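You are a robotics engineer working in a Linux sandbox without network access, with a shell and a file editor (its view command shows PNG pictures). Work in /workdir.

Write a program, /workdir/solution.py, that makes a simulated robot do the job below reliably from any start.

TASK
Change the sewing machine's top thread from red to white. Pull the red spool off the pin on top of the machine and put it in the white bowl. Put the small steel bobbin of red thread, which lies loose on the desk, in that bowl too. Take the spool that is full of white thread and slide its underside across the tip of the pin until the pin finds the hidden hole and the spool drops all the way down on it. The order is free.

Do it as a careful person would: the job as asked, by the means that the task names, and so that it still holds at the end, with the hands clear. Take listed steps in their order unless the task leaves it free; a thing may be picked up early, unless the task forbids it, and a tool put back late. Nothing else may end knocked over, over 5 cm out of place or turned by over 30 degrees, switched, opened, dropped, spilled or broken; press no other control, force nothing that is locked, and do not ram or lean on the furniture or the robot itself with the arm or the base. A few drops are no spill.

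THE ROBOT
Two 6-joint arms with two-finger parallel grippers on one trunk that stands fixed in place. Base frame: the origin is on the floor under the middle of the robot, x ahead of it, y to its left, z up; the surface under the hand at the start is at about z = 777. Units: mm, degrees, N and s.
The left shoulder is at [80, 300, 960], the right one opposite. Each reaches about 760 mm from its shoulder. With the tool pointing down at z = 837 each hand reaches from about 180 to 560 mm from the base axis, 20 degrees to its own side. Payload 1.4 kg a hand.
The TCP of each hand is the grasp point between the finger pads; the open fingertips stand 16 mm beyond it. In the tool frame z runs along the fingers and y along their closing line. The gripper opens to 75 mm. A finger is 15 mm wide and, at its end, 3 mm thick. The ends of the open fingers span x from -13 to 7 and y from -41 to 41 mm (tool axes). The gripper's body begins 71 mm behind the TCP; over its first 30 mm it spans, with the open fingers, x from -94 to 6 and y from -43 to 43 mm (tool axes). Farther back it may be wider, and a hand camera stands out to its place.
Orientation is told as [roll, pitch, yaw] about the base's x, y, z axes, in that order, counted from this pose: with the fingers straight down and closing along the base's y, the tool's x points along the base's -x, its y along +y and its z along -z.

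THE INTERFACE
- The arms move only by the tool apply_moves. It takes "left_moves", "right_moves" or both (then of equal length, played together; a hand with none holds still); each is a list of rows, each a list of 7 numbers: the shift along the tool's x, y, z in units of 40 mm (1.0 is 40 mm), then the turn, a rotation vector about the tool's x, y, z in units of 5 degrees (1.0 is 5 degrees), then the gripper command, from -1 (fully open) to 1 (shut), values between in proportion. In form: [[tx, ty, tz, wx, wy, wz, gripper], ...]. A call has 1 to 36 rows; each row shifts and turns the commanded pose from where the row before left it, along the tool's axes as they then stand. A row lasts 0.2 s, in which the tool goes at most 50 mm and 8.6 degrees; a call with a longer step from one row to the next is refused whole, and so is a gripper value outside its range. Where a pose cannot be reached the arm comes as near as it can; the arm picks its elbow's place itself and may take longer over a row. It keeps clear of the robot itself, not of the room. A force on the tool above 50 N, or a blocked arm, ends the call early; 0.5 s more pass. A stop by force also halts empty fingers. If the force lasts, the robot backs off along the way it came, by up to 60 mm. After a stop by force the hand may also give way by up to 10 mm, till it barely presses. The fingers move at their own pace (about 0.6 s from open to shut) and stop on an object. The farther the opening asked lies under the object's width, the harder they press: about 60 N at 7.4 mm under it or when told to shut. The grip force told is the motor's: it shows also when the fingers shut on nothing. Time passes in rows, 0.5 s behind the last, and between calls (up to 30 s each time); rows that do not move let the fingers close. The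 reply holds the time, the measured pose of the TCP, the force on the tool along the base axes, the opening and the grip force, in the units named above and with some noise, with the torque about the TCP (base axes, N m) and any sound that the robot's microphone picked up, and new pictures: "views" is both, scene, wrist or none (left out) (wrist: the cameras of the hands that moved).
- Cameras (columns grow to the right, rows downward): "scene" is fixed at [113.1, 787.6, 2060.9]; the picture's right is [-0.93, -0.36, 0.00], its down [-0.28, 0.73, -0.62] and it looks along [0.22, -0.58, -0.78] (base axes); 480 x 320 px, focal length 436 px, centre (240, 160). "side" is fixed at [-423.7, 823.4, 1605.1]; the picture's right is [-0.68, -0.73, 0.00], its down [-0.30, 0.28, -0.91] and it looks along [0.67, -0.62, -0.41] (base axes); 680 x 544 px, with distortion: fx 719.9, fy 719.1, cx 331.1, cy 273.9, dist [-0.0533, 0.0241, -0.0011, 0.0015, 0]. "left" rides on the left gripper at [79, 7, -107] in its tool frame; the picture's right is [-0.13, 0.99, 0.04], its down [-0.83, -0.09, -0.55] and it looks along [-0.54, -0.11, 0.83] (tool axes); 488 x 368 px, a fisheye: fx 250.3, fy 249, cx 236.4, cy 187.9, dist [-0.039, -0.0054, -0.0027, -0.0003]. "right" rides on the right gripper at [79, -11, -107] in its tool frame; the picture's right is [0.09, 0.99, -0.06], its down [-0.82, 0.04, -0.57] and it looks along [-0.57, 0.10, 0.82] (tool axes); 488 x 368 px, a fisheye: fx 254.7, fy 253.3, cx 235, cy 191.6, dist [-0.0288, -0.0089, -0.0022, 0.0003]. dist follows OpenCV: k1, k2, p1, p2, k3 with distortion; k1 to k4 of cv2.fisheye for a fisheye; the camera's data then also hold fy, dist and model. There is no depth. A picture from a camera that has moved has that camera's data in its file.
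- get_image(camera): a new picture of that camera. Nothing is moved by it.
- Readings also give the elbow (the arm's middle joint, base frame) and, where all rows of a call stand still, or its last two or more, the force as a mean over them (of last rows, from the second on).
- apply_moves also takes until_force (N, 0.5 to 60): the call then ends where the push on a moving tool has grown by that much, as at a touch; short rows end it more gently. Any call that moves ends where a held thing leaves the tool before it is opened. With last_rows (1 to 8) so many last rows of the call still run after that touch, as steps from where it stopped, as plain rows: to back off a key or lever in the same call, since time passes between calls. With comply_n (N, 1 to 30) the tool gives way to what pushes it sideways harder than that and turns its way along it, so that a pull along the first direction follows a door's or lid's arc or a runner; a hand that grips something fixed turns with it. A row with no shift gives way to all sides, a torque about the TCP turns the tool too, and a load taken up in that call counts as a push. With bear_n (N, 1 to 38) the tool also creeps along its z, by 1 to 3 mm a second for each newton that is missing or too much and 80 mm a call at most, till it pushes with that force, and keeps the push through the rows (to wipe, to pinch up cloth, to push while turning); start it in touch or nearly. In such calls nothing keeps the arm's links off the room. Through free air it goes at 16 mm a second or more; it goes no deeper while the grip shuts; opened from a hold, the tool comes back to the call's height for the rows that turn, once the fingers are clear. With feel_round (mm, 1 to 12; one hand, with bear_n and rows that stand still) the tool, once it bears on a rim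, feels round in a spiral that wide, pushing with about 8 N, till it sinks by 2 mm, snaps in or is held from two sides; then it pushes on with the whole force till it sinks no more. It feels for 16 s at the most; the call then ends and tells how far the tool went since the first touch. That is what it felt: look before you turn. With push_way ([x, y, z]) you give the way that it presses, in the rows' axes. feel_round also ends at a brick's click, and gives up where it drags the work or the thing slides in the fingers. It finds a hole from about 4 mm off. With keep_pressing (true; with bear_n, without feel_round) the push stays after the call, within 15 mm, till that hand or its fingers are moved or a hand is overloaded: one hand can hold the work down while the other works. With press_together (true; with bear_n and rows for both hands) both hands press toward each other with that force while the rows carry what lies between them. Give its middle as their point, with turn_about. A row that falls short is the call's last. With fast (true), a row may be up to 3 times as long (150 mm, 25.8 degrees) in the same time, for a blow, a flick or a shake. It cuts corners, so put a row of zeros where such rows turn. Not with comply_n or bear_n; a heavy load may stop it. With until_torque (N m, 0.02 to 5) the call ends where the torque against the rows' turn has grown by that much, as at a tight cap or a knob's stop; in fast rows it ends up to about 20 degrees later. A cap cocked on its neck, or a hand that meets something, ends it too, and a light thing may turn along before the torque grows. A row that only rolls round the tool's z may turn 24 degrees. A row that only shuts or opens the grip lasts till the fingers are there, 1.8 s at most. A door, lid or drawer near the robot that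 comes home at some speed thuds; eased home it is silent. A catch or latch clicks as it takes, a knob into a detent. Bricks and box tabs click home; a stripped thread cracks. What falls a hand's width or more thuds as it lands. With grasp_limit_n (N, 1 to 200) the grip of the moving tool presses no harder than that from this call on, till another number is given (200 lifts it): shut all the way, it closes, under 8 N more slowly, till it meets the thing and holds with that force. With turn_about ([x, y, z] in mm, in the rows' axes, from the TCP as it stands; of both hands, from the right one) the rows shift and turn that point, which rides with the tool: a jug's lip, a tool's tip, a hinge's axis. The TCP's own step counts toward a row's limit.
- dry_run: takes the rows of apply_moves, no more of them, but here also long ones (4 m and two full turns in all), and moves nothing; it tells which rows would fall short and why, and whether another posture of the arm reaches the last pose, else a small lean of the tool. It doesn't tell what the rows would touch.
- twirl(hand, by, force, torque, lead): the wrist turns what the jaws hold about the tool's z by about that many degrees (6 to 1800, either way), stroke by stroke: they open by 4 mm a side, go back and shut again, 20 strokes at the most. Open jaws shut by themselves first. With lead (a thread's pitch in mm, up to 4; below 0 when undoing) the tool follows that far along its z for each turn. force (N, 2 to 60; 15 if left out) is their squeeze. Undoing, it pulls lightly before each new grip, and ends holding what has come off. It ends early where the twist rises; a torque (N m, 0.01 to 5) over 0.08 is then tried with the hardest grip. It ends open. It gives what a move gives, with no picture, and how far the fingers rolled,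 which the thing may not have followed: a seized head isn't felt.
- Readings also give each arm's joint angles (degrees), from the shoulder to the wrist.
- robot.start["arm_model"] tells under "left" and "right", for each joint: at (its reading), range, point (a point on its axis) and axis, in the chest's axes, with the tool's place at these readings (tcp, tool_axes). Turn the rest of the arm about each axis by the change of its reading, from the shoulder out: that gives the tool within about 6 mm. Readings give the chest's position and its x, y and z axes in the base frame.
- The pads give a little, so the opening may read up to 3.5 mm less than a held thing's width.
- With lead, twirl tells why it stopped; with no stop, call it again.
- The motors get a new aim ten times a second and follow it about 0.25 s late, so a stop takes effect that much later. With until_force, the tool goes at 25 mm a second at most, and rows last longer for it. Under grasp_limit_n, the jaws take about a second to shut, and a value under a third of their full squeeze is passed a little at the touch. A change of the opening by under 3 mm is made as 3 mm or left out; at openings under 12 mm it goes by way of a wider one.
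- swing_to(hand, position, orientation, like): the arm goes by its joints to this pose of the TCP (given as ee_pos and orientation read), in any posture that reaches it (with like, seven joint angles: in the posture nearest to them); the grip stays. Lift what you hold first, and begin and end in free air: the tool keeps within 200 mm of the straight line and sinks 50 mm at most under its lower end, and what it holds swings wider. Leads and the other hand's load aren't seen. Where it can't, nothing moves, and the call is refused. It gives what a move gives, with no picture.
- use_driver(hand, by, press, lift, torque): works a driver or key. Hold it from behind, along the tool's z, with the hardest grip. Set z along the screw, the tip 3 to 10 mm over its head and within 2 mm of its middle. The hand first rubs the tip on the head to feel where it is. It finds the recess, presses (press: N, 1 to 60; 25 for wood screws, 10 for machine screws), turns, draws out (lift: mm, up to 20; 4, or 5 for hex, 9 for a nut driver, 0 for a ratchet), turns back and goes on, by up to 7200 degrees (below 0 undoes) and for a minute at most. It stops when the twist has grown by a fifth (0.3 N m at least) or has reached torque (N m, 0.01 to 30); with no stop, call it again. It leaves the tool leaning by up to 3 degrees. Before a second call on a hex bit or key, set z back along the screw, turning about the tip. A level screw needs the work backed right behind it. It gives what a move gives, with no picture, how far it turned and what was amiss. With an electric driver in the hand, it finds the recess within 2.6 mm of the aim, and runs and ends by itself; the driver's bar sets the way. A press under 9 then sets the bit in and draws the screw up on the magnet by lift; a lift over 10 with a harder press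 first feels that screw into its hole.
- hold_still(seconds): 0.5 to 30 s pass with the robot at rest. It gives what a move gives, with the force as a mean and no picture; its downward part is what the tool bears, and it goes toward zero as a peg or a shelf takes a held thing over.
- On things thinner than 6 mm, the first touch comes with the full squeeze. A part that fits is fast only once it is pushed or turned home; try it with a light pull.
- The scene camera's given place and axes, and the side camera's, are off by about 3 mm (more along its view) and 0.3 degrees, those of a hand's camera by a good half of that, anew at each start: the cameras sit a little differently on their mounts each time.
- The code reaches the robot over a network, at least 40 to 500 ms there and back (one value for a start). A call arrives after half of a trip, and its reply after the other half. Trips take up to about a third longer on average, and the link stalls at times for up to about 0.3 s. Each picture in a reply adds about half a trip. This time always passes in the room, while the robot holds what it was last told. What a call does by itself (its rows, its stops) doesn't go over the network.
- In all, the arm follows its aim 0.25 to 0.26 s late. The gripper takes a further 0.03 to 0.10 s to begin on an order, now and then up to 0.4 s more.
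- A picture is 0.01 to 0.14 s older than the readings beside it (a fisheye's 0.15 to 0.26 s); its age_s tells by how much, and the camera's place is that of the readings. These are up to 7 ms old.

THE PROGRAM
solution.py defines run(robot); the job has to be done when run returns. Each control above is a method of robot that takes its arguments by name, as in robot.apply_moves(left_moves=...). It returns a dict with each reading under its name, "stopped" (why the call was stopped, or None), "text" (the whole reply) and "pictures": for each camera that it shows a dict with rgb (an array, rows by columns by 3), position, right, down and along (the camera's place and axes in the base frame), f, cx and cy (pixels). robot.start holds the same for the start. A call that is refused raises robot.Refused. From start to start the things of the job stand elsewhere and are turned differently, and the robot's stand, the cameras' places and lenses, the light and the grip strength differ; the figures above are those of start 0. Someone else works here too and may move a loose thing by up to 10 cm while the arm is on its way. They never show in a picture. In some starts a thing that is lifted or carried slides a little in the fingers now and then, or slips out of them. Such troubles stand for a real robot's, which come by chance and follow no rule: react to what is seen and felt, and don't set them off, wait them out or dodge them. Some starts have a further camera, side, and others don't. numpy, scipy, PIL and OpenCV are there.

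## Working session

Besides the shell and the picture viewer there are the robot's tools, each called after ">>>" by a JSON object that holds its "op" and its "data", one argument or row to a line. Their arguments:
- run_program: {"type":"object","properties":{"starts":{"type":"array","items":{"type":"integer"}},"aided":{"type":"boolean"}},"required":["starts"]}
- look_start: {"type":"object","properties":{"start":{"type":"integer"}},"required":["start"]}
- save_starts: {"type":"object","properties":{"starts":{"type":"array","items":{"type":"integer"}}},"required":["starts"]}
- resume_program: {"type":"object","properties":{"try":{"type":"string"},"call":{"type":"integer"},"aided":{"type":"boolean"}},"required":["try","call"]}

Start 0 reads:
clock: 0.0
left_ee_pos: [398.6, 302.7, 884.9]
left_orientation: [0.3, -0.3, 0.1]
left_ft_force: [-0.3, 0.2, 0.0]
left_wrist_torque: [-0.01, 0.02, 0.06]
left_finger_gap: 75.1
left_finger_force: 0.1
left_joint angles: [-0.3, 26.7, 0.0, 93.2, 59.7, 90.3, -0.2]
left_elbow: [199.0, 301.1, 1195.8]
right_ee_pos: [393.8, -299.8, 884.5]
right_orientation: [-0.3, 0.7, 0.5]
right_ft_force: [0.8, 0.5, 0.1]
right_wrist_torque: [-0.01, 0.0, 0.03]
right_finger_gap: 75.1
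right_finger_force: 0.1
right_joint angles: [0.2, 26.7, 0.0, 93.5, 60.4, 90.3, -0.3]
right_elbow: [198.9, -298.9, 1196.0]
chest position: [-0.1, -0.0, 960.1]
chest axes: [[1.0, 0.0, 0.0], [0.0, 1.0, 0.0], [0.0, 0.0, 1.0]]
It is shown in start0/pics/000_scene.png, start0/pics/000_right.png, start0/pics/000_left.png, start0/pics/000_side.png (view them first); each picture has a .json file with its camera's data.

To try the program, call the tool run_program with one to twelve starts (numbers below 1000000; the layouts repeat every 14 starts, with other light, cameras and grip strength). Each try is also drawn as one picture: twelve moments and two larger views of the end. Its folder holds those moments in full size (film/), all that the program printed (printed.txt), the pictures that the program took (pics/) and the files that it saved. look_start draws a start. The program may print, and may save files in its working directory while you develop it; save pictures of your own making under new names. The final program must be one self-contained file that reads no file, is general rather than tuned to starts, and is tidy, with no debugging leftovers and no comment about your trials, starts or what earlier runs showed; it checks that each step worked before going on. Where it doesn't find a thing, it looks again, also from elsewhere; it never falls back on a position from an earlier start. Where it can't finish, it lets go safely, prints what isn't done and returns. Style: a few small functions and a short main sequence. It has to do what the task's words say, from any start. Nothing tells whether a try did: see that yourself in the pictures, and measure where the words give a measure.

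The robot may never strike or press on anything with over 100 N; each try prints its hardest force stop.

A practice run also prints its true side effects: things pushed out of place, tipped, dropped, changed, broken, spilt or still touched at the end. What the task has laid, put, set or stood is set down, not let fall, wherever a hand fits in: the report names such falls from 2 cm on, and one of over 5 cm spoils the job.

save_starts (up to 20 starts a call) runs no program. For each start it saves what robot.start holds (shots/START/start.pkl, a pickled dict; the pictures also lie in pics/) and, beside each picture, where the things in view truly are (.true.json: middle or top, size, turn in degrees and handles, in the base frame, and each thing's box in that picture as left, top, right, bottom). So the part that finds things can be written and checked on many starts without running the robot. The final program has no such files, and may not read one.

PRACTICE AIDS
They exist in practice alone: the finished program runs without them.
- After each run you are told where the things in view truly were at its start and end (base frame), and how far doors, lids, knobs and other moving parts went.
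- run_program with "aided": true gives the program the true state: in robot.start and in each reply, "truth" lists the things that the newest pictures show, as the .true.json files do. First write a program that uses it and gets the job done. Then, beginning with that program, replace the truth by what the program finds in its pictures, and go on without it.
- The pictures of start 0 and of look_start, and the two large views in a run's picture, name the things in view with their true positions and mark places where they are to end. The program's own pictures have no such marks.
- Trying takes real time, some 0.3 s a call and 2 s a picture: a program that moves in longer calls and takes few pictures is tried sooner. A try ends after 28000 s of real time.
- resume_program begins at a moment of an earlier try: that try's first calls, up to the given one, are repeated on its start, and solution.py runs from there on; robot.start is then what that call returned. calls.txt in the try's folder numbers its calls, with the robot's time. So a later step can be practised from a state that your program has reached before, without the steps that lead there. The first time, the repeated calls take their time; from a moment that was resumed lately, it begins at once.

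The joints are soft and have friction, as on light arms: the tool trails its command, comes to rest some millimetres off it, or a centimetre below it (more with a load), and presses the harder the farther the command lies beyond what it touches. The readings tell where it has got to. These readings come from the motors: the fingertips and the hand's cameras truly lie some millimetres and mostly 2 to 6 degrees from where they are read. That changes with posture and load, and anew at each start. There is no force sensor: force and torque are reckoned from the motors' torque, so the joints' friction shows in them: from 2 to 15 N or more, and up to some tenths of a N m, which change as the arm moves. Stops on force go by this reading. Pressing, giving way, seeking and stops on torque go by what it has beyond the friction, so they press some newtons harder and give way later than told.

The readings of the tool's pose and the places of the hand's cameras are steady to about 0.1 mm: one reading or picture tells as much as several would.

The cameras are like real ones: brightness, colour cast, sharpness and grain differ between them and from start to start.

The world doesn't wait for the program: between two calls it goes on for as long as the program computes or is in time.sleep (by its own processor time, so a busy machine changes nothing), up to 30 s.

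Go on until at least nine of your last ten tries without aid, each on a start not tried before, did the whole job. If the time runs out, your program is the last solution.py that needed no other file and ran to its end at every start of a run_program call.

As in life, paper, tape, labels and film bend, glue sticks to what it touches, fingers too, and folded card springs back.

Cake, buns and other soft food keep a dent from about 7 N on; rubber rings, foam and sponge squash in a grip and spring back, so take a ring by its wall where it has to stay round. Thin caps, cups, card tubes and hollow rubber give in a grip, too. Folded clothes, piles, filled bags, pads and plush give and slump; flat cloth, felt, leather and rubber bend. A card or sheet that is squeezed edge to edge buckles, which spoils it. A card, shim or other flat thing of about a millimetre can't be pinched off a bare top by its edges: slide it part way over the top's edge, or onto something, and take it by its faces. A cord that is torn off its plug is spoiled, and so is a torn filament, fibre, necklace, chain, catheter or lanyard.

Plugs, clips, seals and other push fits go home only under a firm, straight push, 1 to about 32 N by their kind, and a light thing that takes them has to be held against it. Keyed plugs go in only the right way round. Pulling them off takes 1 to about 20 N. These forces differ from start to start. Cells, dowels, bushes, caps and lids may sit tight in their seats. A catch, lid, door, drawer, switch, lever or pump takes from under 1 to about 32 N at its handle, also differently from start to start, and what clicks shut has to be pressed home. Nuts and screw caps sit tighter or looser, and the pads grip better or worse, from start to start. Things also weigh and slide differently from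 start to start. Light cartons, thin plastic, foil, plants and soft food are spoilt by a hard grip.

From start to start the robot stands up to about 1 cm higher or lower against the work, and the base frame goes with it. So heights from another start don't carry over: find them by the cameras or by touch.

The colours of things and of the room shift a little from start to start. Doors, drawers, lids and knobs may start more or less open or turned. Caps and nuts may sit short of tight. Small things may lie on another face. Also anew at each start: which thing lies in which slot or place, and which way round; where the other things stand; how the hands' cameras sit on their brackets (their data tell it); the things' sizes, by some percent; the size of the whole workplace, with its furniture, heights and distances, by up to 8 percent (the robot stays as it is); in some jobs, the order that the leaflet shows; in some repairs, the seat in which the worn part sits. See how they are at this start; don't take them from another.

```bash
cd /workdir; ls -laR . | head -50; for f in start0/pics/*.json; do echo $f; cat $f; echo; done; nproc; free -g; python3 -c "import cv2, numpy, scipy; print(cv2.__version__, numpy.__version__, scipy.__version__)"; pip list 2>/dev/null
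```

```text
.:
total 16
drwxr-xr-x  4 agent agent 4096 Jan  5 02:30 .
drwxr-xr-x 22 root  root  4096 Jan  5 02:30 ..
drwxr-xr-x  2 agent agent 4096 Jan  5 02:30 pics
drwxr-xr-x  3 agent agent 4096 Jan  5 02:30 start0

./pics:
total 8
drwxr-xr-x 2 agent agent 4096 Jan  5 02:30 .
drwxr-xr-x 4 agent agent 4096 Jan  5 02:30 ..

./start0:
total 12
drwxr-xr-x 3 agent agent 4096 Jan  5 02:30 .
drwxr-xr-x 4 agent agent 4096 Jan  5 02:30 ..
drwxr-xr-x 2 agent agent 4096 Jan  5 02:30 pics

./start0/pics:
total 1232
drwxr-xr-x 2 agent agent   4096 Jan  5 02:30 .
drwxr-xr-x 3 agent agent   4096 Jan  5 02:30 ..
-rw-r--r-- 1 agent agent    275 Jan  1  1970 000_left.json
-rw-r--r-- 1 agent agent 262803 Jan  1  1970 000_left.png
-rw-r--r-- 1 agent agent    273 Jan  1  1970 000_right.json
-rw-r--r-- 1 agent agent 265375 Jan  1  1970 000_right.png
-rw-r--r-- 1 agent agent    197 Jan  1  1970 000_scene.json
-rw-r--r-- 1 agent agent 227063 Jan  1  1970 000_scene.png
-rw-r--r-- 1 agent agent    274 Jan  1  1970 000_side.json
-rw-r--r-- 1 agent agent 472817 Jan  1  1970 000_side.png
start0/pics/000_left.json
{"position": [318.9, 309.3, 990.6], "right": [0.1318, 0.9907, -0.0355], "down": [0.8256, -0.0899, 0.5571], "along": [0.5487, -0.1027, -0.8297], "f": 250.3, "cx": 236.4, "cy": 187.9, "fy": 249.0, "dist": [-0.039, -0.0054, -0.0027, -0.0003], "model": "fisheye", "age_s": 0.198}
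start0/pics/000_right.json
{"position": [316.7, -310.7, 992.6], "right": [-0.0932, 0.994, 0.0562], "down": [0.8256, 0.0456, 0.5625], "along": [0.5565, 0.0989, -0.8249], "f": 254.7, "cx": 235.0, "cy": 191.6, "fy": 253.3, "dist": [-0.0288, -0.0089, -0.0022, 0.0003], "model": "fisheye", "age_s": 0.196}
start0/pics/000_scene.json
{"position": [113.1, 787.6, 2060.9], "right": [-0.9334, -0.3589, 0.0], "down": [-0.2816, 0.7324, -0.6199], "along": [0.2225, -0.5786, -0.7847], "f": 436.3, "cx": 240.0, "cy": 160.0, "age_s": 0.031}
start0/pics/000_side.json
{"position": [-423.7, 823.4, 1605.1], "right": [-0.6801, -0.7331, 0.0], "down": [-0.3, 0.2783, -0.9125], "along": [0.6689, -0.6206, -0.4092], "f": 719.9, "cx": 331.1, "cy": 273.9, "fy": 719.1, "dist": [-0.0533, 0.0241, -0.0011, 0.0015, 0], "model": "radial", "age_s": 0.018}
2
               total        used        free      shared  buff/cache   available
Mem:               3           0           3           0           0           3
Swap:              0           0           0
4.12.0 2.3.5 1.16.1
```

View /workdir/start0/pics/000_scene.png

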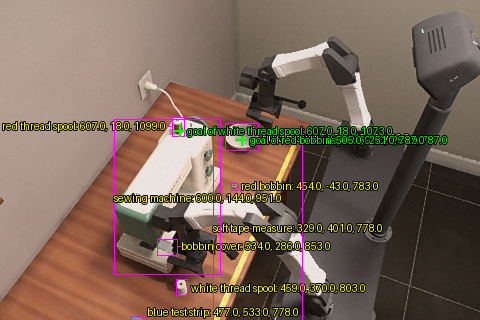

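View /workdir/start0/pics/000_right.png

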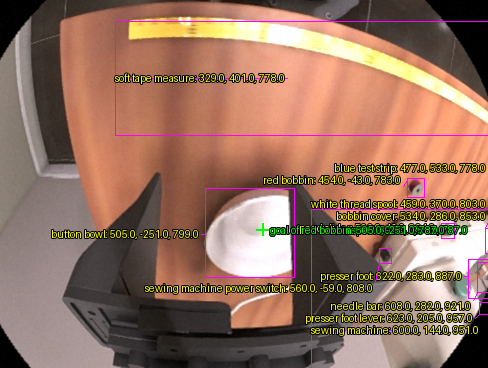

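View /workdir/start0/pics/000_left.png

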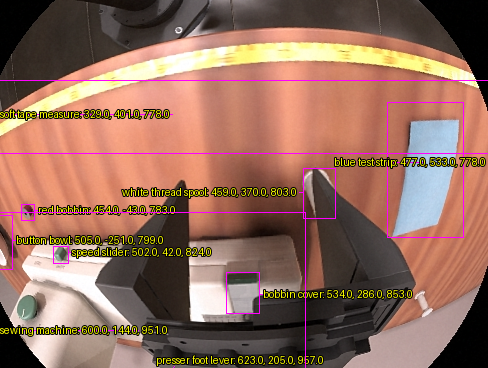

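View /workdir/start0/pics/000_side.png

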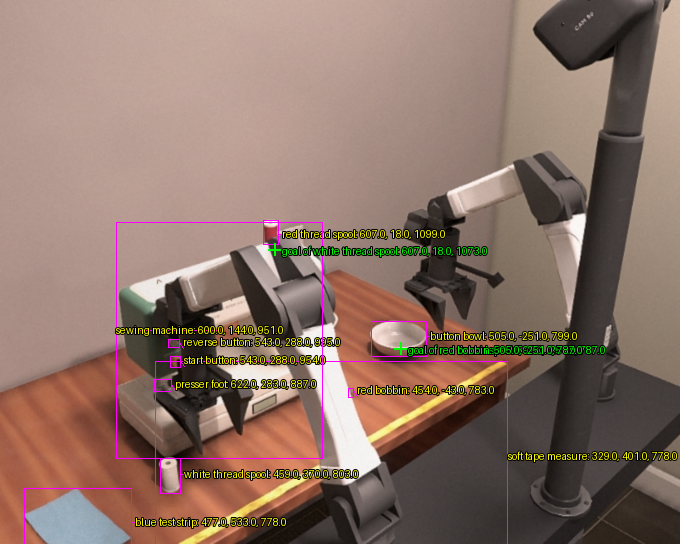

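>>> {"op": "save_starts", "data": {
  "starts": [0,1,2,3,4,5,6,7,8,9,10,11,12,13,14,15,16,17,18,19]
}}

```text
shots/0: start.pkl, pics/000_scene.true.json, pics/000_right.true.json, pics/000_left.true.json, pics/000_side.true.json
shots/1: start.pkl, pics/000_scene.true.json, pics/000_right.true.json, pics/000_left.true.json, pics/000_side.true.json
shots/2: start.pkl, pics/000_scene.true.json, pics/000_right.true.json, pics/000_left.true.json, pics/000_side.true.json
shots/3: start.pkl, pics/000_scene.true.json, pics/000_right.true.json, pics/000_left.true.json, pics/000_side.true.json
shots/4: start.pkl, pics/000_scene.true.json, pics/000_right.true.json, pics/000_left.true.json, pics/000_side.true.json
shots/5: start.pkl, pics/000_scene.true.json, pics/000_right.true.json, pics/000_left.true.json, pics/000_side.true.json
shots/6: start.pkl, pics/000_scene.true.json, pics/000_right.true.json, pics/000_left.true.json, pics/000_side.true.json
shots/7: start.pkl, pics/000_scene.true.json, pics/000_right.true.json, pics/000_left.true.json, pics/000_side.true.json
shots/8: start.pkl, pics/000_scene.true.json, pics/000_right.true.json, pics/000_left.true.json, pics/000_side.true.json
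shots/9: start.pkl, pics/000_scene.true.json, pics/000_right.true.json, pics/000_left.true.json, pics/000_side.true.json
shots/10: start.pkl, pics/000_scene.true.json, pics/000_right.true.json, pics/000_left.true.json, pics/000_side.true.json
shots/11: start.pkl, pics/000_scene.true.json, pics/000_right.true.json, pics/000_left.true.json, pics/000_side.true.json
shots/12: start.pkl, pics/000_scene.true.json, pics/000_right.true.json, pics/000_left.true.json, pics/000_side.true.json
shots/13: start.pkl, pics/000_scene.true.json, pics/000_right.true.json, pics/000_left.true.json, pics/000_side.true.json
shots/14: start.pkl, pics/000_scene.true.json, pics/000_right.true.json, pics/000_left.true.json, pics/000_side.true.json
shots/15: start.pkl, pics/000_scene.true.json, pics/000_right.true.json, pics/000_left.true.json, pics/000_side.true.json
shots/16: start.pkl, pics/000_scene.true.json, pics/000_right.true.json, pics/000_left.true.json, pics/000_side.true.json
shots/17: start.pkl, pics/000_scene.true.json, pics/000_right.true.json, pics/000_left.true.json, pics/000_side.true.json
shots/18: start.pkl, pics/000_scene.true.json, pics/000_right.true.json, pics/000_left.true.json, pics/000_side.true.json
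shots/19: start.pkl, pics/000_scene.true.json, pics/000_right.true.json, pics/000_left.true.json, pics/000_side.true.json
```

```bash
cd /workdir; ls shots/0 shots/0/pics; cat shots/0/pics/000_scene.true.json; echo; python3 -c "
import pickle
d=pickle.load(open('shots/0/start.pkl','rb'))
for k,v in d.items():
    if k!='pictures': print(k,':',v)
for k,v in d['pictures'].items(): print(k,{a:(b if a!='rgb' else b.shape) for a,b in v.items()})
"
```

```text
shots/0:
pics
start.pkl

shots/0/pics:
000_left.json
000_left.png
000_left.true.json
000_right.json
000_right.png
000_right.true.json
000_scene.json
000_scene.png
000_scene.true.json
000_side.json
000_side.png
000_side.true.json
{"time_s": 0.0, "things": [{"name": "red thread spool", "centre": [607.0, 18.0, 1099.0], "size": [28.0, 28.0, 52.0], "yaw": -2.0, "tilt": 0, "foot_top_z": [1073.0, 1125.0], "box": [172, 117, 184, 136]}, {"name": "button bowl", "centre": [505.0, -251.0, 799.0], "size": [125.0, 122.0, 43.0], "yaw": -78.0, "tilt": 0, "foot_top_z": [777.0, 820.0], "box": [225, 123, 258, 150]}, {"name": "red bobbin", "centre": [454.0, -43.0, 783.0], "size": [21.0, 21.0, 12.0], "yaw": 15.0, "tilt": 0, "foot_top_z": [777.0, 789.0], "box": [231, 183, 237, 190]}, {"name": "white thread spool", "centre": [459.0, 370.0, 803.0], "size": [28.0, 28.0, 52.0], "yaw": 83.0, "tilt": 0, "foot_top_z": [777.0, 829.0], "box": [176, 279, 187, 295]}, {"name": "spool pin", "top": [607.0, 18.0, 1073.0], "size": [31.0, 31.0], "yaw": -2.0}, {"name": "bobbin cover", "centre": [534.0, 286.0, 853.0], "handles": [[511.0, 286.0, 851.0]], "moves": "slides", "axis": [-1.0, 0.03, 0.0], "now": 0.0, "shut_open": [0.0, 33.0], "box": [157, 239, 177, 255]}, {"name": "soft tape measure", "centre": [329.0, 401.0, 778.0], "corners": [[358.0, 1180.0, 778.0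], [341.0, 1180.0, 778.0], [299.0, -379.0, 778.0], [316.0, -379.0, 778.0]], "top_z": 778.0, "own_corners": [[316.0, -379.0, 778.0], [358.0, 1180.0, 778.0], [341.0, 1180.0, 778.0], [299.0, -379.0, 778.0]], "lies_open": 1.0, "box": [213, 133, 302, 320]}, {"name": "start button", "centre": [543.0, 288.0, 954.0], "moves": "slides", "axis": [1.0, -0.03, 0.0], "now": -0.0, "shut_open": [0.0, 3.0]}, {"name": "reverse button", "centre": [543.0, 288.0, 995.0], "moves": "slides", "axis": [1.0, -0.03, 0.0], "now": -0.0, "shut_open": [0.0, 3.0]}, {"name": "needle bar", "centre": [608.0, 282.0, 921.0], "moves": "slides", "axis": [0.0, 0.0, -1.0], "now": 0.1, "shut_open": [0.0, 29.0]}, {"name": "presser foot", "centre": [622.0, 283.0, 887.0], "moves": "slides", "axis": [0.0, 0.0, 1.0], "now": 8.3, "shut_open": [0.0, 8.0]}, {"name": "presser foot lever", "centre": [623.0, 205.0, 957.0], "moves": "turns", "axis": [-1.0, 0.03, 0.0], "pivot": [624.0, 239.0, 964.0], "now": 38.0, "shut_open": [0.0, 38.0]}, {"name": "blue test strip", "centre": [477.0, 533.0, 778.0], "corners": [[558.0, 584.0, 778.0], [392.0, 573.0, 778.0], [396.0, 480.0, 778.0], [562.0, 491.0, 778.0]], "top_z": 778.0, "own_corners": [[396.0, 480.0, 778.0], [562.0, 491.0, 778.0], [558.0, 584.0, 778.0], [392.0, 573.0, 778.0]], "lies_open": 1.0, "box": [131, 316, 143, 320]}, {"name": "sewing machine", "centre": [600.0, 144.0, 951.0], "size": [395.0, 177.0, 348.0], "yaw": -92.0, "tilt": 0, "foot_top_z": [777.0, 1125.0], "box": [114, 119, 220, 274]}, {"name": "speed slider", "centre": [502.0, 42.0, 824.0], "moves": "slides", "axis": [-0.03, -1.0, 0.0], "now": 0.0, "shut_open": [0.0, 42.0]}, {"name": "sewing machine power switch", "centre": [560.0, -59.0, 808.0], "moves": "slides", "axis": [1.0, -0.03, 0.0], "now": 0.0, "shut_open":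 [0.0, 10.0]}]}
stopped : None
text : clock: 0.0
left_ee_pos: [398.6, 302.7, 884.9]
left_orientation: [0.3, -0.3, 0.1]
left_ft_force: [-0.3, 0.2, 0.0]
left_wrist_torque: [-0.01, 0.02, 0.06]
left_finger_gap: 75.1
left_finger_force: 0.1
left_joint angles: [-0.3, 26.7, 0.0, 93.2, 59.7, 90.3, -0.2]
left_elbow: [199.0, 301.1, 1195.8]
right_ee_pos: [393.8, -299.8, 884.5]
right_orientation: [-0.3, 0.7, 0.5]
right_ft_force: [0.8, 0.5, 0.1]
right_wrist_torque: [-0.01, 0.0, 0.03]
right_finger_gap: 75.1
right_finger_force: 0.1
right_joint angles: [0.2, 26.7, 0.0, 93.5, 60.4, 90.3, -0.3]
right_elbow: [198.9, -298.9, 1196.0]
chest position: [-0.1, -0.0, 960.1]
chest axes: [[1.0, 0.0, 0.0], [0.0, 1.0, 0.0], [0.0, 0.0, 1.0]]
clock : 0.0
left_ee_pos : [398.6, 302.7, 884.9]
left_orientation : [0.3, -0.3, 0.1]
left_ft_force : [-0.3, 0.2, 0.0]
left_wrist_torque : [-0.01, 0.02, 0.06]
left_finger_gap : 75.1
left_finger_force : 0.1
left_joint angles : [-0.3, 26.7, 0.0, 93.2, 59.7, 90.3, -0.2]
left_elbow : [199.0, 301.1, 1195.8]
right_ee_pos : [393.8, -299.8, 884.5]
right_orientation : [-0.3, 0.7, 0.5]
right_ft_force : [0.8, 0.5, 0.1]
right_wrist_torque : [-0.01, 0.0, 0.03]
right_finger_gap : 75.1
right_finger_force : 0.1
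right_joint angles : [0.2, 26.7, 0.0, 93.5, 60.4, 90.3, -0.3]
right_elbow : [198.9, -298.9, 1196.0]
chest position : [-0.1, -0.0, 960.1]
chest axes : [[1.0, 0.0, 0.0], [0.0, 1.0, 0.0], [0.0, 0.0, 1.0]]
arm_model : {'left': {'at': [-0.3, 26.73, 0.0, 93.24, 59.67, 90.3, -0.23], 'range': [[-148.0, 173.0], [-88.0, 118.0], [0.0, 0.0], [2.0, 175.0], [-88.0, 88.0], [2.0, 178.0], [-118.0, 118.0]], 'point': [[60.0, 300.0, -40.9], [80.0, 300.1, 0.0], [80.0, 300.1, 0.0], [198.8, 300.7, 235.8], [441.0, 302.0, 165.3], [480.9, 302.2, 91.6], [441.6, 302.2, 56.1]], 'axis': [[0.0, 0.0, -1.0], [-0.0052, 1.0, 0.0], [0.0, 0.0, 0.0], [-0.0052, 1.0, 0.0], [-0.0052, 1.0, 0.0], [1.0, 0.0052, 0.0061], [-0.0061, -0.0053, 1.0]], 'slides': [False, False, False, False, False, False, False], 'tcp': [398.4, 302.8, -75.2], 'tool_axes': [[-1.0, -0.0013, -0.0061], [-0.0013, 1.0, 0.0053], [0.0061, 0.0053, -1.0]]}, 'right': {'at': [0.24, 26.75, 0.0, 93.5, 60.41, 90.34, -0.3], 'range': [[-148.0, 173.0], [-88.0, 118.0], [0.0, 0.0], [2.0, 175.0], [-88.0, 88.0], [2.0, 178.0], [-118.0, 118.0]], 'point': [[60.0, -300.0, -40.9], [80.0, -299.9, 0.0], [80.0, -299.9, 0.0], [198.8, -299.4, 235.7], [440.7, -298.4, 164.2], [479.3, -298.2, 89.7], [439.4, -298.6, 54.9]], 'axis': [[0.0, 0.0, 1.0], [-0.0042, 1.0, 0.0], [0.0, 0.0, 0.0], [-0.0042, 1.0, 0.0], [-0.0042, 1.0, 0.0], [-0.9999, -0.0042, 0.0115], [-0.0115, -0.006, -0.9999]], 'slides': [False, False, False, False, False, False, False], 'tcp': [393.9, -299.8, -75.6], 'tool_axes': [[-0.9999, -0.0095, 0.0115], [-0.0096, 0.9999, -0.0059], [-0.0115, -0.006, -0.9999]]}}
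scene {'position': array([ 113.1,  787.6, 2060.9]), 'right': array([-0.9334, -0.3589,  0.    ]), 'down': array([-0.2816,  0.7324, -0.6199]), 'along': array([ 0.2225, -0.5786, -0.7847]), 'f': 436.3, 'cx': 240.0, 'cy': 160.0, 'age_s': 0.031, 'rgb': (320, 480, 3)}
right {'position': array([ 316.7, -310.7,  992.6]), 'right': array([-0.0932,  0.994 ,  0.0562]), 'down': array([0.8256, 0.0456, 0.5625]), 'along': array([ 0.5565,  0.0989, -0.8249]), 'f': 254.7, 'cx': 235.0, 'cy': 191.6, 'fy': 253.3, 'dist': array([-0.0288, -0.0089, -0.0022,  0.0003]), 'model': 'fisheye', 'age_s': 0.196, 'rgb': (368, 488, 3)}
left {'position': array([318.9, 309.3, 990.6]), 'right': array([ 0.1318,  0.9907, -0.0355]), 'down': array([ 0.8256, -0.0899,  0.5571]), 'along': array([ 0.5487, -0.1027, -0.8297]), 'f': 250.3, 'cx': 236.4, 'cy': 187.9, 'fy': 249.0, 'dist': array([-0.039 , -0.0054, -0.0027, -0.0003]), 'model': 'fisheye', 'age_s': 0.198, 'rgb': (368, 488, 3)}
side {'position': array([-423.7,  823.4, 1605.1]), 'right': array([-0.6801, -0.7331,  0.    ]), 'down': array([-0.3   ,  0.2783, -0.9125]), 'along': array([ 0.6689, -0.6206, -0.4092]), 'f': 719.9, 'cx': 331.1, 'cy': 273.9, 'fy': 719.1, 'dist': array([-0.0533,  0.0241, -0.0011,  0.0015,  0.    ]), 'model': 'radial', 'age_s': 0.018, 'rgb': (544, 680, 3)}
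```

```bash
cd /workdir; mkdir -p dev; cat > dev/summ.py <<'E'
import json,pickle,glob,sys
import numpy as np, cv2
def truth(s):
    T={}
    for f in glob.glob(f'/workdir/shots/{s}/pics/*.true.json'):
        for t in json.load(open(f))['things']: T.setdefault(t['name'],t)
    return T
if __name__=='__main__':
    names=set()
    for s in range(20):
        T=truth(s); names|=set(T)
        d=pickle.load(open(f'shots/{s}/start.pkl','rb'))
        print(s, list(d['pictures']), d['left_ee_pos'], d['right_ee_pos'], d['chest position'], d['pictures']['scene']['position'], d['pictures']['scene']['f'])
        for n in T:
            if any(w in n for w in ['spool','bowl','red bobbin']) or n=='sewing machine':
                t=T[n]; print('    ',n,t.get('centre',t.get('top')),t.get('size'),t.get('yaw'),t.get('tilt'),t.get('foot_top_z'))
    print(names)
E
python3 dev/summ.py
python3 -c "
import pickle,numpy as np,cv2
for cam in ['scene','side','left','right']:
  ims=[]
  for s in range(20):
    d=pickle.load(open(f'shots/{s}/start.pkl','rb'))
    im=d['pictures'][cam]['rgb'][:,:,::-1].copy() if cam in d['pictures'] else np.zeros((544,680,3),np.uint8)
    im=cv2.resize(im,(480,int(480*im.shape[0]/im.shape[1])))
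    cv2.putText(im,str(s),(5,20),0,0.7,(0,255,0),2)
    ims.append(im)
  cv2.imwrite(f'dev/all_{cam}.png',np.vstack([np.hstack(ims[i*4:i*4+4]) for i in range(4)]))
"
```

```text
0 ['scene', 'right', 'left', 'side'] [398.6, 302.7, 884.9] [393.8, -299.8, 884.5] [-0.1, -0.0, 960.1] [ 113.1  787.6 2060.9] 436.3
     red thread spool [607.0, 18.0, 1099.0] [28.0, 28.0, 52.0] -2.0 0 [1073.0, 1125.0]
     button bowl [505.0, -251.0, 799.0] [125.0, 122.0, 43.0] -78.0 0 [777.0, 820.0]
     red bobbin [454.0, -43.0, 783.0] [21.0, 21.0, 12.0] 15.0 0 [777.0, 789.0]
     white thread spool [459.0, 370.0, 803.0] [28.0, 28.0, 52.0] 83.0 0 [777.0, 829.0]
     spool pin [607.0, 18.0, 1073.0] [31.0, 31.0] -2.0 None None
     sewing machine [600.0, 144.0, 951.0] [395.0, 177.0, 348.0] -92.0 0 [777.0, 1125.0]
1 ['scene', 'right', 'left', 'side'] [398.2, 299.8, 885.0] [397.2, -297.9, 884.2] [-0.1, 0.1, 959.9] [ 664.8  447.6 1740.9] 362.4
     red thread spool [636.0, -1.0, 1031.0] [26.0, 26.0, 49.0] -3.0 0 [1006.0, 1055.0]
     button bowl [439.0, -257.0, 749.0] [117.0, 114.0, 40.0] -74.0 0 [728.0, 769.0]
     red bobbin [486.0, 80.0, 734.0] [20.0, 20.0, 11.0] 24.0 0 [728.0, 740.0]
     white thread spool [517.0, 265.0, 753.0] [26.0, 26.0, 49.0] 44.0 0 [728.0, 777.0]
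     spool pin [636.0, -1.0, 1006.0] [29.0, 29.0] -3.0 None None
     sewing machine [632.0, 116.0, 892.0] [371.0, 166.0, 327.0] -93.0 0 [728.0, 1055.0]
2 ['scene', 'right', 'left', 'side'] [397.3, 297.5, 885.2] [396.7, -301.0, 884.2] [-0.1, 0.0, 959.9] [  321.8 -1030.2  1768.2] 366.4
     red thread spool [703.0, -447.0, 1141.0] [29.0, 29.0, 54.0] -45.0 0 [1114.0, 1168.0]
     button bowl [349.0, -537.0, 830.0] [129.0, 126.0, 45.0] -115.0 0 [808.0, 853.0]
     red bobbin [556.0, -231.0, 814.0] [22.0, 22.0, 12.0] -22.0 0 [808.0, 821.0]
     white thread spool [641.0, -202.0, 835.0] [29.0, 29.0, 54.0] -68.0 0 [808.0, 862.0]
     spool pin [703.0, -447.0, 1114.0] [32.0, 32.0] -45.0 None None
     sewing machine [785.0, -347.0, 988.0] [408.0, 183.0, 360.0] -135.0 0 [808.0, 1168.0]
3 ['scene', 'right', 'left', 'side'] [397.2, 297.4, 884.8] [396.9, -301.5, 884.4] [0.2, -0.0, 959.9] [ 273.2  463.8 1741.5] 345.5
     red thread spool [530.0, -67.0, 988.0] [25.0, 25.0, 46.0] -5.0 0 [965.0, 1011.0]
     button bowl [399.0, -346.0, 719.0] [112.0, 109.0, 39.0] -14.0 0 [700.0, 739.0]
     red bobbin [322.0, -146.0, 705.0] [19.0, 19.0, 11.0] 58.0 0 [700.0, 711.0]
     white thread spool [356.0, 50.0, 723.0] [25.0, 25.0, 46.0] -52.0 0 [700.0, 746.0]
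     spool pin [530.0, -67.0, 965.0] [28.0, 28.0] -5.0 None None
4 ['scene', 'right', 'left', 'side'] [397.5, 300.2, 885.6] [397.9, -300.2, 884.3] [0.1, 0.1, 960.0] [ 473.2 -895.4 2020. ] 439.6
     red thread spool [546.0, -567.0, 1135.0] [29.0, 29.0, 54.0] -47.0 0 [1108.0, 1162.0]
     button bowl [239.0, -714.0, 825.0] [129.0, 126.0, 44.0] 89.0 0 [802.0, 847.0]
     red bobbin [365.0, -557.0, 809.0] [22.0, 22.0, 12.0] 43.0 0 [802.0, 815.0]
     white thread spool [563.0, -311.0, 829.0] [29.0, 29.0, 54.0] 86.0 0 [802.0, 856.0]
     spool pin [546.0, -567.0, 1108.0] [32.0, 32.0] -47.0 None None
     sewing machine [632.0, -470.0, 982.0] [408.0, 182.0, 359.0] -137.0 0 [802.0, 1162.0]
5 ['scene', 'right', 'left', 'side'] [396.5, 297.2, 886.0] [397.0, -300.2, 885.1] [-0.1, 0.2, 960.0] [-250.5  621.  1826.3] 439.6
     red thread spool [561.0, -21.0, 987.0] [25.0, 25.0, 47.0] -2.0 0 [963.0, 1010.0]
     button bowl [396.0, -207.0, 715.0] [113.0, 110.0, 39.0] -105.0 0 [696.0, 735.0]
     red bobbin [357.0, -55.0, 701.0] [19.0, 19.0, 11.0] -166.0 0 [696.0, 707.0]
     white thread spool [381.0, 259.0, 719.0] [25.0, 25.0, 47.0] -131.0 0 [696.0, 743.0]
     spool pin [561.0, -21.0, 963.0] [28.0, 28.0] -2.0 None None
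     sewing machine [554.0, 92.0, 853.0] [357.0, 160.0, 314.0] -92.0 0 [696.0, 1010.0]
6 ['scene', 'right', 'left', 'side'] [396.0, 302.7, 887.9] [397.1, -302.6, 884.3] [0.0, -0.0, 960.1] [  273.2 -1033.3  1819. ] 352.5
     red thread spool [610.0, -522.0, 1129.0] [29.0, 29.0, 53.0] -46.0 0 [1102.0, 1156.0]
     button bowl [316.0, -663.0, 820.0] [128.0, 125.0, 44.0] -52.0 0 [798.0, 842.0]
     red bobbin [453.0, -457.0, 804.0] [22.0, 22.0, 12.0] 88.0 0 [798.0, 810.0]
     white thread spool [535.0, -276.0, 825.0] [29.0, 29.0, 53.0] -42.0 0 [798.0, 852.0]
     spool pin [610.0, -522.0, 1102.0] [32.0, 32.0] -46.0 None None
     sewing machine [695.0, -426.0, 977.0] [406.0, 182.0, 358.0] -136.0 0 [798.0, 1156.0]
7 ['scene', 'right', 'left', 'side'] [398.0, 300.4, 885.5] [397.8, -299.9, 884.3] [0.1, 0.2, 960.0] [ 636.4 -555.  1590.9] 381.8
     red thread spool [614.0, 80.0, 1007.0] [25.0, 25.0, 47.0] 2.0 0 [984.0, 1031.0]
     button bowl [505.0, -96.0, 734.0] [113.0, 110.0, 39.0] -135.0 0 [715.0, 754.0]
     red bobbin [466.0, 145.0, 720.0] [19.0, 19.0, 11.0] 66.0 0 [715.0, 726.0]
     white thread spool [436.0, 219.0, 738.0] [25.0, 25.0, 47.0] -157.0 0 [715.0, 762.0]
     spool pin [614.0, 80.0, 984.0] [28.0, 28.0] 2.0 None None
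     sewing machine [600.0, 193.0, 873.0] [359.0, 160.0, 316.0] -88.0 0 [715.0, 1031.0]
8 ['scene', 'right', 'left', 'side'] [398.1, 302.2, 884.8] [396.5, -303.2, 884.1] [-0.1, 0.1, 960.0] [ 395.7 1105.3 2239.1] 439.6
     red thread spool [568.0, 15.0, 1022.0] [26.0, 26.0, 48.0] -2.0 0 [998.0, 1046.0]
     button bowl [423.0, -224.0, 744.0] [115.0, 112.0, 40.0] 62.0 0 [724.0, 764.0]
     red bobbin [359.0, 157.0, 730.0] [20.0, 20.0, 11.0] 86.0 0 [724.0, 735.0]
     white thread spool [430.0, 315.0, 748.0] [26.0, 26.0, 48.0] -9.0 0 [724.0, 772.0]
     spool pin [568.0, 15.0, 998.0] [29.0, 29.0] -2.0 None None
     sewing machine [564.0, 131.0, 885.0] [364.0, 163.0, 321.0] -92.0 0 [724.0, 1046.0]
9 ['scene', 'right', 'left', 'side'] [396.6, 300.3, 885.6] [396.2, -297.8, 884.2] [0.1, 0.0, 959.9] [1350.7 -227.2 2007. ] 439.6
     red thread spool [744.0, 297.0, 1112.0] [28.0, 28.0, 52.0] 39.0 0 [1086.0, 1138.0]
     button bowl [795.0, 59.0, 810.0] [125.0, 122.0, 43.0] 82.0 0 [788.0, 831.0]
     red bobbin [617.0, 88.0, 794.0] [21.0, 21.0, 12.0] -86.0 0 [788.0, 800.0]
     white thread spool [527.0, 296.0, 814.0] [28.0, 28.0, 52.0] 40.0 0 [788.0, 840.0]
     spool pin [744.0, 297.0, 1086.0] [31.0, 31.0] 39.0 None None
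     sewing machine [656.0, 387.0, 963.0] [396.0, 177.0, 350.0] -51.0 0 [788.0, 1138.0]
10 ['scene', 'right', 'left', 'side'] [396.8, 300.4, 885.9] [397.8, -301.1, 884.3] [0.0, -0.2, 960.0] [-186.8  596.  1893.6] 439.6
     red thread spool [545.0, 16.0, 980.0] [25.0, 25.0, 47.0] -5.0 0 [956.0, 1003.0]
     button bowl [436.0, -128.0, 710.0] [112.0, 109.0, 39.0] -15.0 0 [691.0, 729.0]
     red bobbin [386.0, -5.0, 696.0] [19.0, 19.0, 11.0] -155.0 0 [691.0, 701.0]
     white thread spool [346.0, 265.0, 714.0] [25.0, 25.0, 47.0] -156.0 0 [691.0, 737.0]
     spool pin [545.0, 16.0, 956.0] [28.0, 28.0] -5.0 None None
     sewing machine [545.0, 128.0, 847.0] [354.0, 159.0, 312.0] -95.0 0 [691.0, 1003.0]
11 ['scene', 'right', 'left', 'side'] [397.0, 297.9, 885.1] [396.8, -301.4, 884.8] [-0.2, 0.1, 959.9] [ -36.8  724.8 1906.1] 439.6
     red thread spool [532.0, -82.0, 998.0] [26.0, 26.0, 47.0] -7.0 0 [974.0, 1021.0]
     button bowl [411.0, -281.0, 724.0] [114.0, 111.0, 39.0] 153.0 0 [704.0, 744.0]
     red bobbin [412.0, -155.0, 710.0] [19.0, 19.0, 11.0] -161.0 0 [704.0, 715.0]
     white thread spool [411.0, 167.0, 728.0] [26.0, 26.0, 47.0] 103.0 0 [704.0, 752.0]
     spool pin [532.0, -82.0, 974.0] [28.0, 28.0] -7.0 None None
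12 ['scene', 'right', 'left', 'side'] [398.8, 299.5, 885.8] [397.6, -300.8, 884.2] [-0.0, -0.0, 960.0] [ 471.8  979.  1915.4] 421.2
     red thread spool [595.0, 563.0, 1129.0] [29.0, 29.0, 54.0] 40.0 0 [1103.0, 1156.0]
     button bowl [724.0, 252.0, 820.0] [128.0, 125.0, 44.0] -128.0 0 [798.0, 842.0]
     red bobbin [499.0, 340.0, 804.0] [22.0, 22.0, 12.0] -53.0 0 [798.0, 810.0]
     white thread spool [255.0, 687.0, 824.0] [29.0, 29.0, 54.0] -117.0 0 [798.0, 851.0]
     spool pin [595.0, 563.0, 1103.0] [32.0, 32.0] 40.0 None None
     sewing machine [504.0, 654.0, 977.0] [407.0, 182.0, 359.0] -50.0 0 [798.0, 1156.0]
13 ['scene', 'right', 'left', 'side'] [395.8, 297.7, 895.2] [398.1, -300.7, 884.3] [0.1, -0.0, 959.8] [ 699.3 -863.8 1681. ] 303.3
     red thread spool [762.0, -191.0, 1121.0] [29.0, 29.0, 53.0] -7.0 0 [1094.0, 1147.0]
     button bowl [604.0, -430.0, 813.0] [128.0, 125.0, 44.0] 46.0 0 [791.0, 835.0]
     red bobbin [552.0, -130.0, 797.0] [22.0, 22.0, 12.0] 111.0 0 [791.0, 803.0]
     white thread spool [625.0, -77.0, 817.0] [29.0, 29.0, 53.0] 94.0 0 [791.0, 844.0]
     spool pin [762.0, -191.0, 1094.0] [32.0, 32.0] -7.0 None None
     sewing machine [767.0, -63.0, 969.0] [405.0, 181.0, 357.0] -97.0 0 [791.0, 1147.0]
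14 ['scene', 'right', 'left', 'side'] [398.0, 301.7, 884.5] [395.4, -302.9, 884.2] [-0.1, 0.0, 960.0] [-321.3  726.4 1849.7] 437.8
     red thread spool [607.0, 18.0, 1099.0] [28.0, 28.0, 52.0] -2.0 0 [1073.0, 1125.0]
     button bowl [505.0, -251.0, 799.0] [125.0, 122.0, 43.0] -78.0 0 [777.0, 820.0]
     red bobbin [454.0, -43.0, 783.0] [21.0, 21.0, 12.0] 15.0 0 [777.0, 789.0]
     white thread spool [459.0, 370.0, 803.0] [28.0, 28.0, 52.0] 83.0 0 [777.0, 829.0]
     spool pin [607.0, 18.0, 1073.0] [31.0, 31.0] -2.0 None None
     sewing machine [600.0, 144.0, 951.0] [395.0, 177.0, 348.0] -92.0 0 [777.0, 1125.0]
15 ['scene', 'right', 'left', 'side'] [398.4, 297.5, 885.0] [397.2, -299.6, 883.7] [0.1, -0.0, 959.9] [ 811.7  470.2 1651.8] 335.1
     red thread spool [636.0, -1.0, 1031.0] [26.0, 26.0, 49.0] -3.0 0 [1006.0, 1055.0]
     button bowl [439.0, -257.0, 749.0] [117.0, 114.0, 40.0] -74.0 0 [728.0, 769.0]
     red bobbin [486.0, 80.0, 734.0] [20.0, 20.0, 11.0] 24.0 0 [728.0, 740.0]
     white thread spool [517.0, 265.0, 753.0] [26.0, 26.0, 49.0] 44.0 0 [728.0, 777.0]
     spool pin [636.0, -1.0, 1006.0] [29.0, 29.0] -3.0 None None
     sewing machine [632.0, 116.0, 892.0] [371.0, 166.0, 327.0] -93.0 0 [728.0, 1055.0]
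16 ['scene', 'right', 'left', 'side'] [397.7, 300.8, 885.2] [396.7, -299.9, 884.0] [-0.0, 0.1, 959.9] [ 492.7  931.7 1898.4] 439.6
     red thread spool [703.0, -447.0, 1141.0] [29.0, 29.0, 54.0] -45.0 0 [1114.0, 1168.0]
     button bowl [349.0, -537.0, 830.0] [129.0, 126.0, 45.0] -115.0 0 [808.0, 853.0]
     red bobbin [556.0, -231.0, 814.0] [22.0, 22.0, 12.0] -22.0 0 [808.0, 821.0]
     white thread spool [641.0, -202.0, 835.0] [29.0, 29.0, 54.0] -68.0 0 [808.0, 862.0]
     spool pin [703.0, -447.0, 1114.0] [32.0, 32.0] -45.0 None None
     sewing machine [785.0, -347.0, 988.0] [408.0, 183.0, 360.0] -135.0 0 [808.0, 1168.0]
17 ['scene', 'right', 'left', 'side'] [397.0, 300.6, 884.3] [396.9, -297.5, 884.0] [-0.1, 0.1, 960.0] [-290.8 -458.7 1525.4] 339.7
     red thread spool [530.0, -67.0, 988.0] [25.0, 25.0, 46.0] -5.0 0 [965.0, 1011.0]
     button bowl [399.0, -346.0, 719.0] [112.0, 109.0, 39.0] -14.0 0 [700.0, 739.0]
     red bobbin [322.0, -146.0, 705.0] [19.0, 19.0, 11.0] 58.0 0 [700.0, 711.0]
     white thread spool [356.0, 50.0, 723.0] [25.0, 25.0, 46.0] -52.0 0 [700.0, 746.0]
     spool pin [530.0, -67.0, 965.0] [28.0, 28.0] -5.0 None None
18 ['scene', 'right', 'left', 'side'] [397.6, 298.3, 885.7] [397.5, -300.2, 884.3] [-0.2, 0.0, 960.2] [ 573.5 -576.8 2150.9] 439.6
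     red thread spool [546.0, -567.0, 1135.0] [29.0, 29.0, 54.0] -47.0 0 [1108.0, 1162.0]
     button bowl [239.0, -714.0, 825.0] [129.0, 126.0, 44.0] 89.0 0 [802.0, 847.0]
     red bobbin [365.0, -557.0, 809.0] [22.0, 22.0, 12.0] 43.0 0 [802.0, 815.0]
     white thread spool [563.0, -311.0, 829.0] [29.0, 29.0, 54.0] 86.0 0 [802.0, 856.0]
     spool pin [546.0, -567.0, 1108.0] [32.0, 32.0] -47.0 None None
     sewing machine [632.0, -470.0, 982.0] [408.0, 182.0, 359.0] -137.0 0 [802.0, 1162.0]
19 ['scene', 'right', 'left', 'side'] [396.3, 302.2, 885.7] [397.0, -300.2, 885.3] [-0.0, 0.1, 960.1] [-201.2 -564.8 1895.6] 439.6
     red thread spool [561.0, -21.0, 987.0] [25.0, 25.0, 47.0] -2.0 0 [963.0, 1010.0]
     button bowl [396.0, -207.0, 715.0] [113.0, 110.0, 39.0] -105.0 0 [696.0, 735.0]
     red bobbin [357.0, -55.0, 701.0] [19.0, 19.0, 11.0] -166.0 0 [696.0, 707.0]
     white thread spool [381.0, 259.0, 719.0] [25.0, 25.0, 47.0] -131.0 0 [696.0, 743.0]
     spool pin [561.0, -21.0, 963.0] [28.0, 28.0] -2.0 None None
     sewing machine [554.0, 92.0, 853.0] [357.0, 160.0, 314.0] -92.0 0 [696.0, 1010.0]
{'sewing machine', 'start button', 'button bowl', 'presser foot lever', 'sewing machine power switch', 'white thread spool', 'red bobbin', 'hand wheel', 'spool pin', 'soft tape measure', 'blue test strip', 'stitch length dial', 'red thread spool', 'bobbin cover', 'sewing machine cord', 'needle bar', 'speed slider', 'stitch pattern dial', 'presser foot', 'reverse button'}
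```

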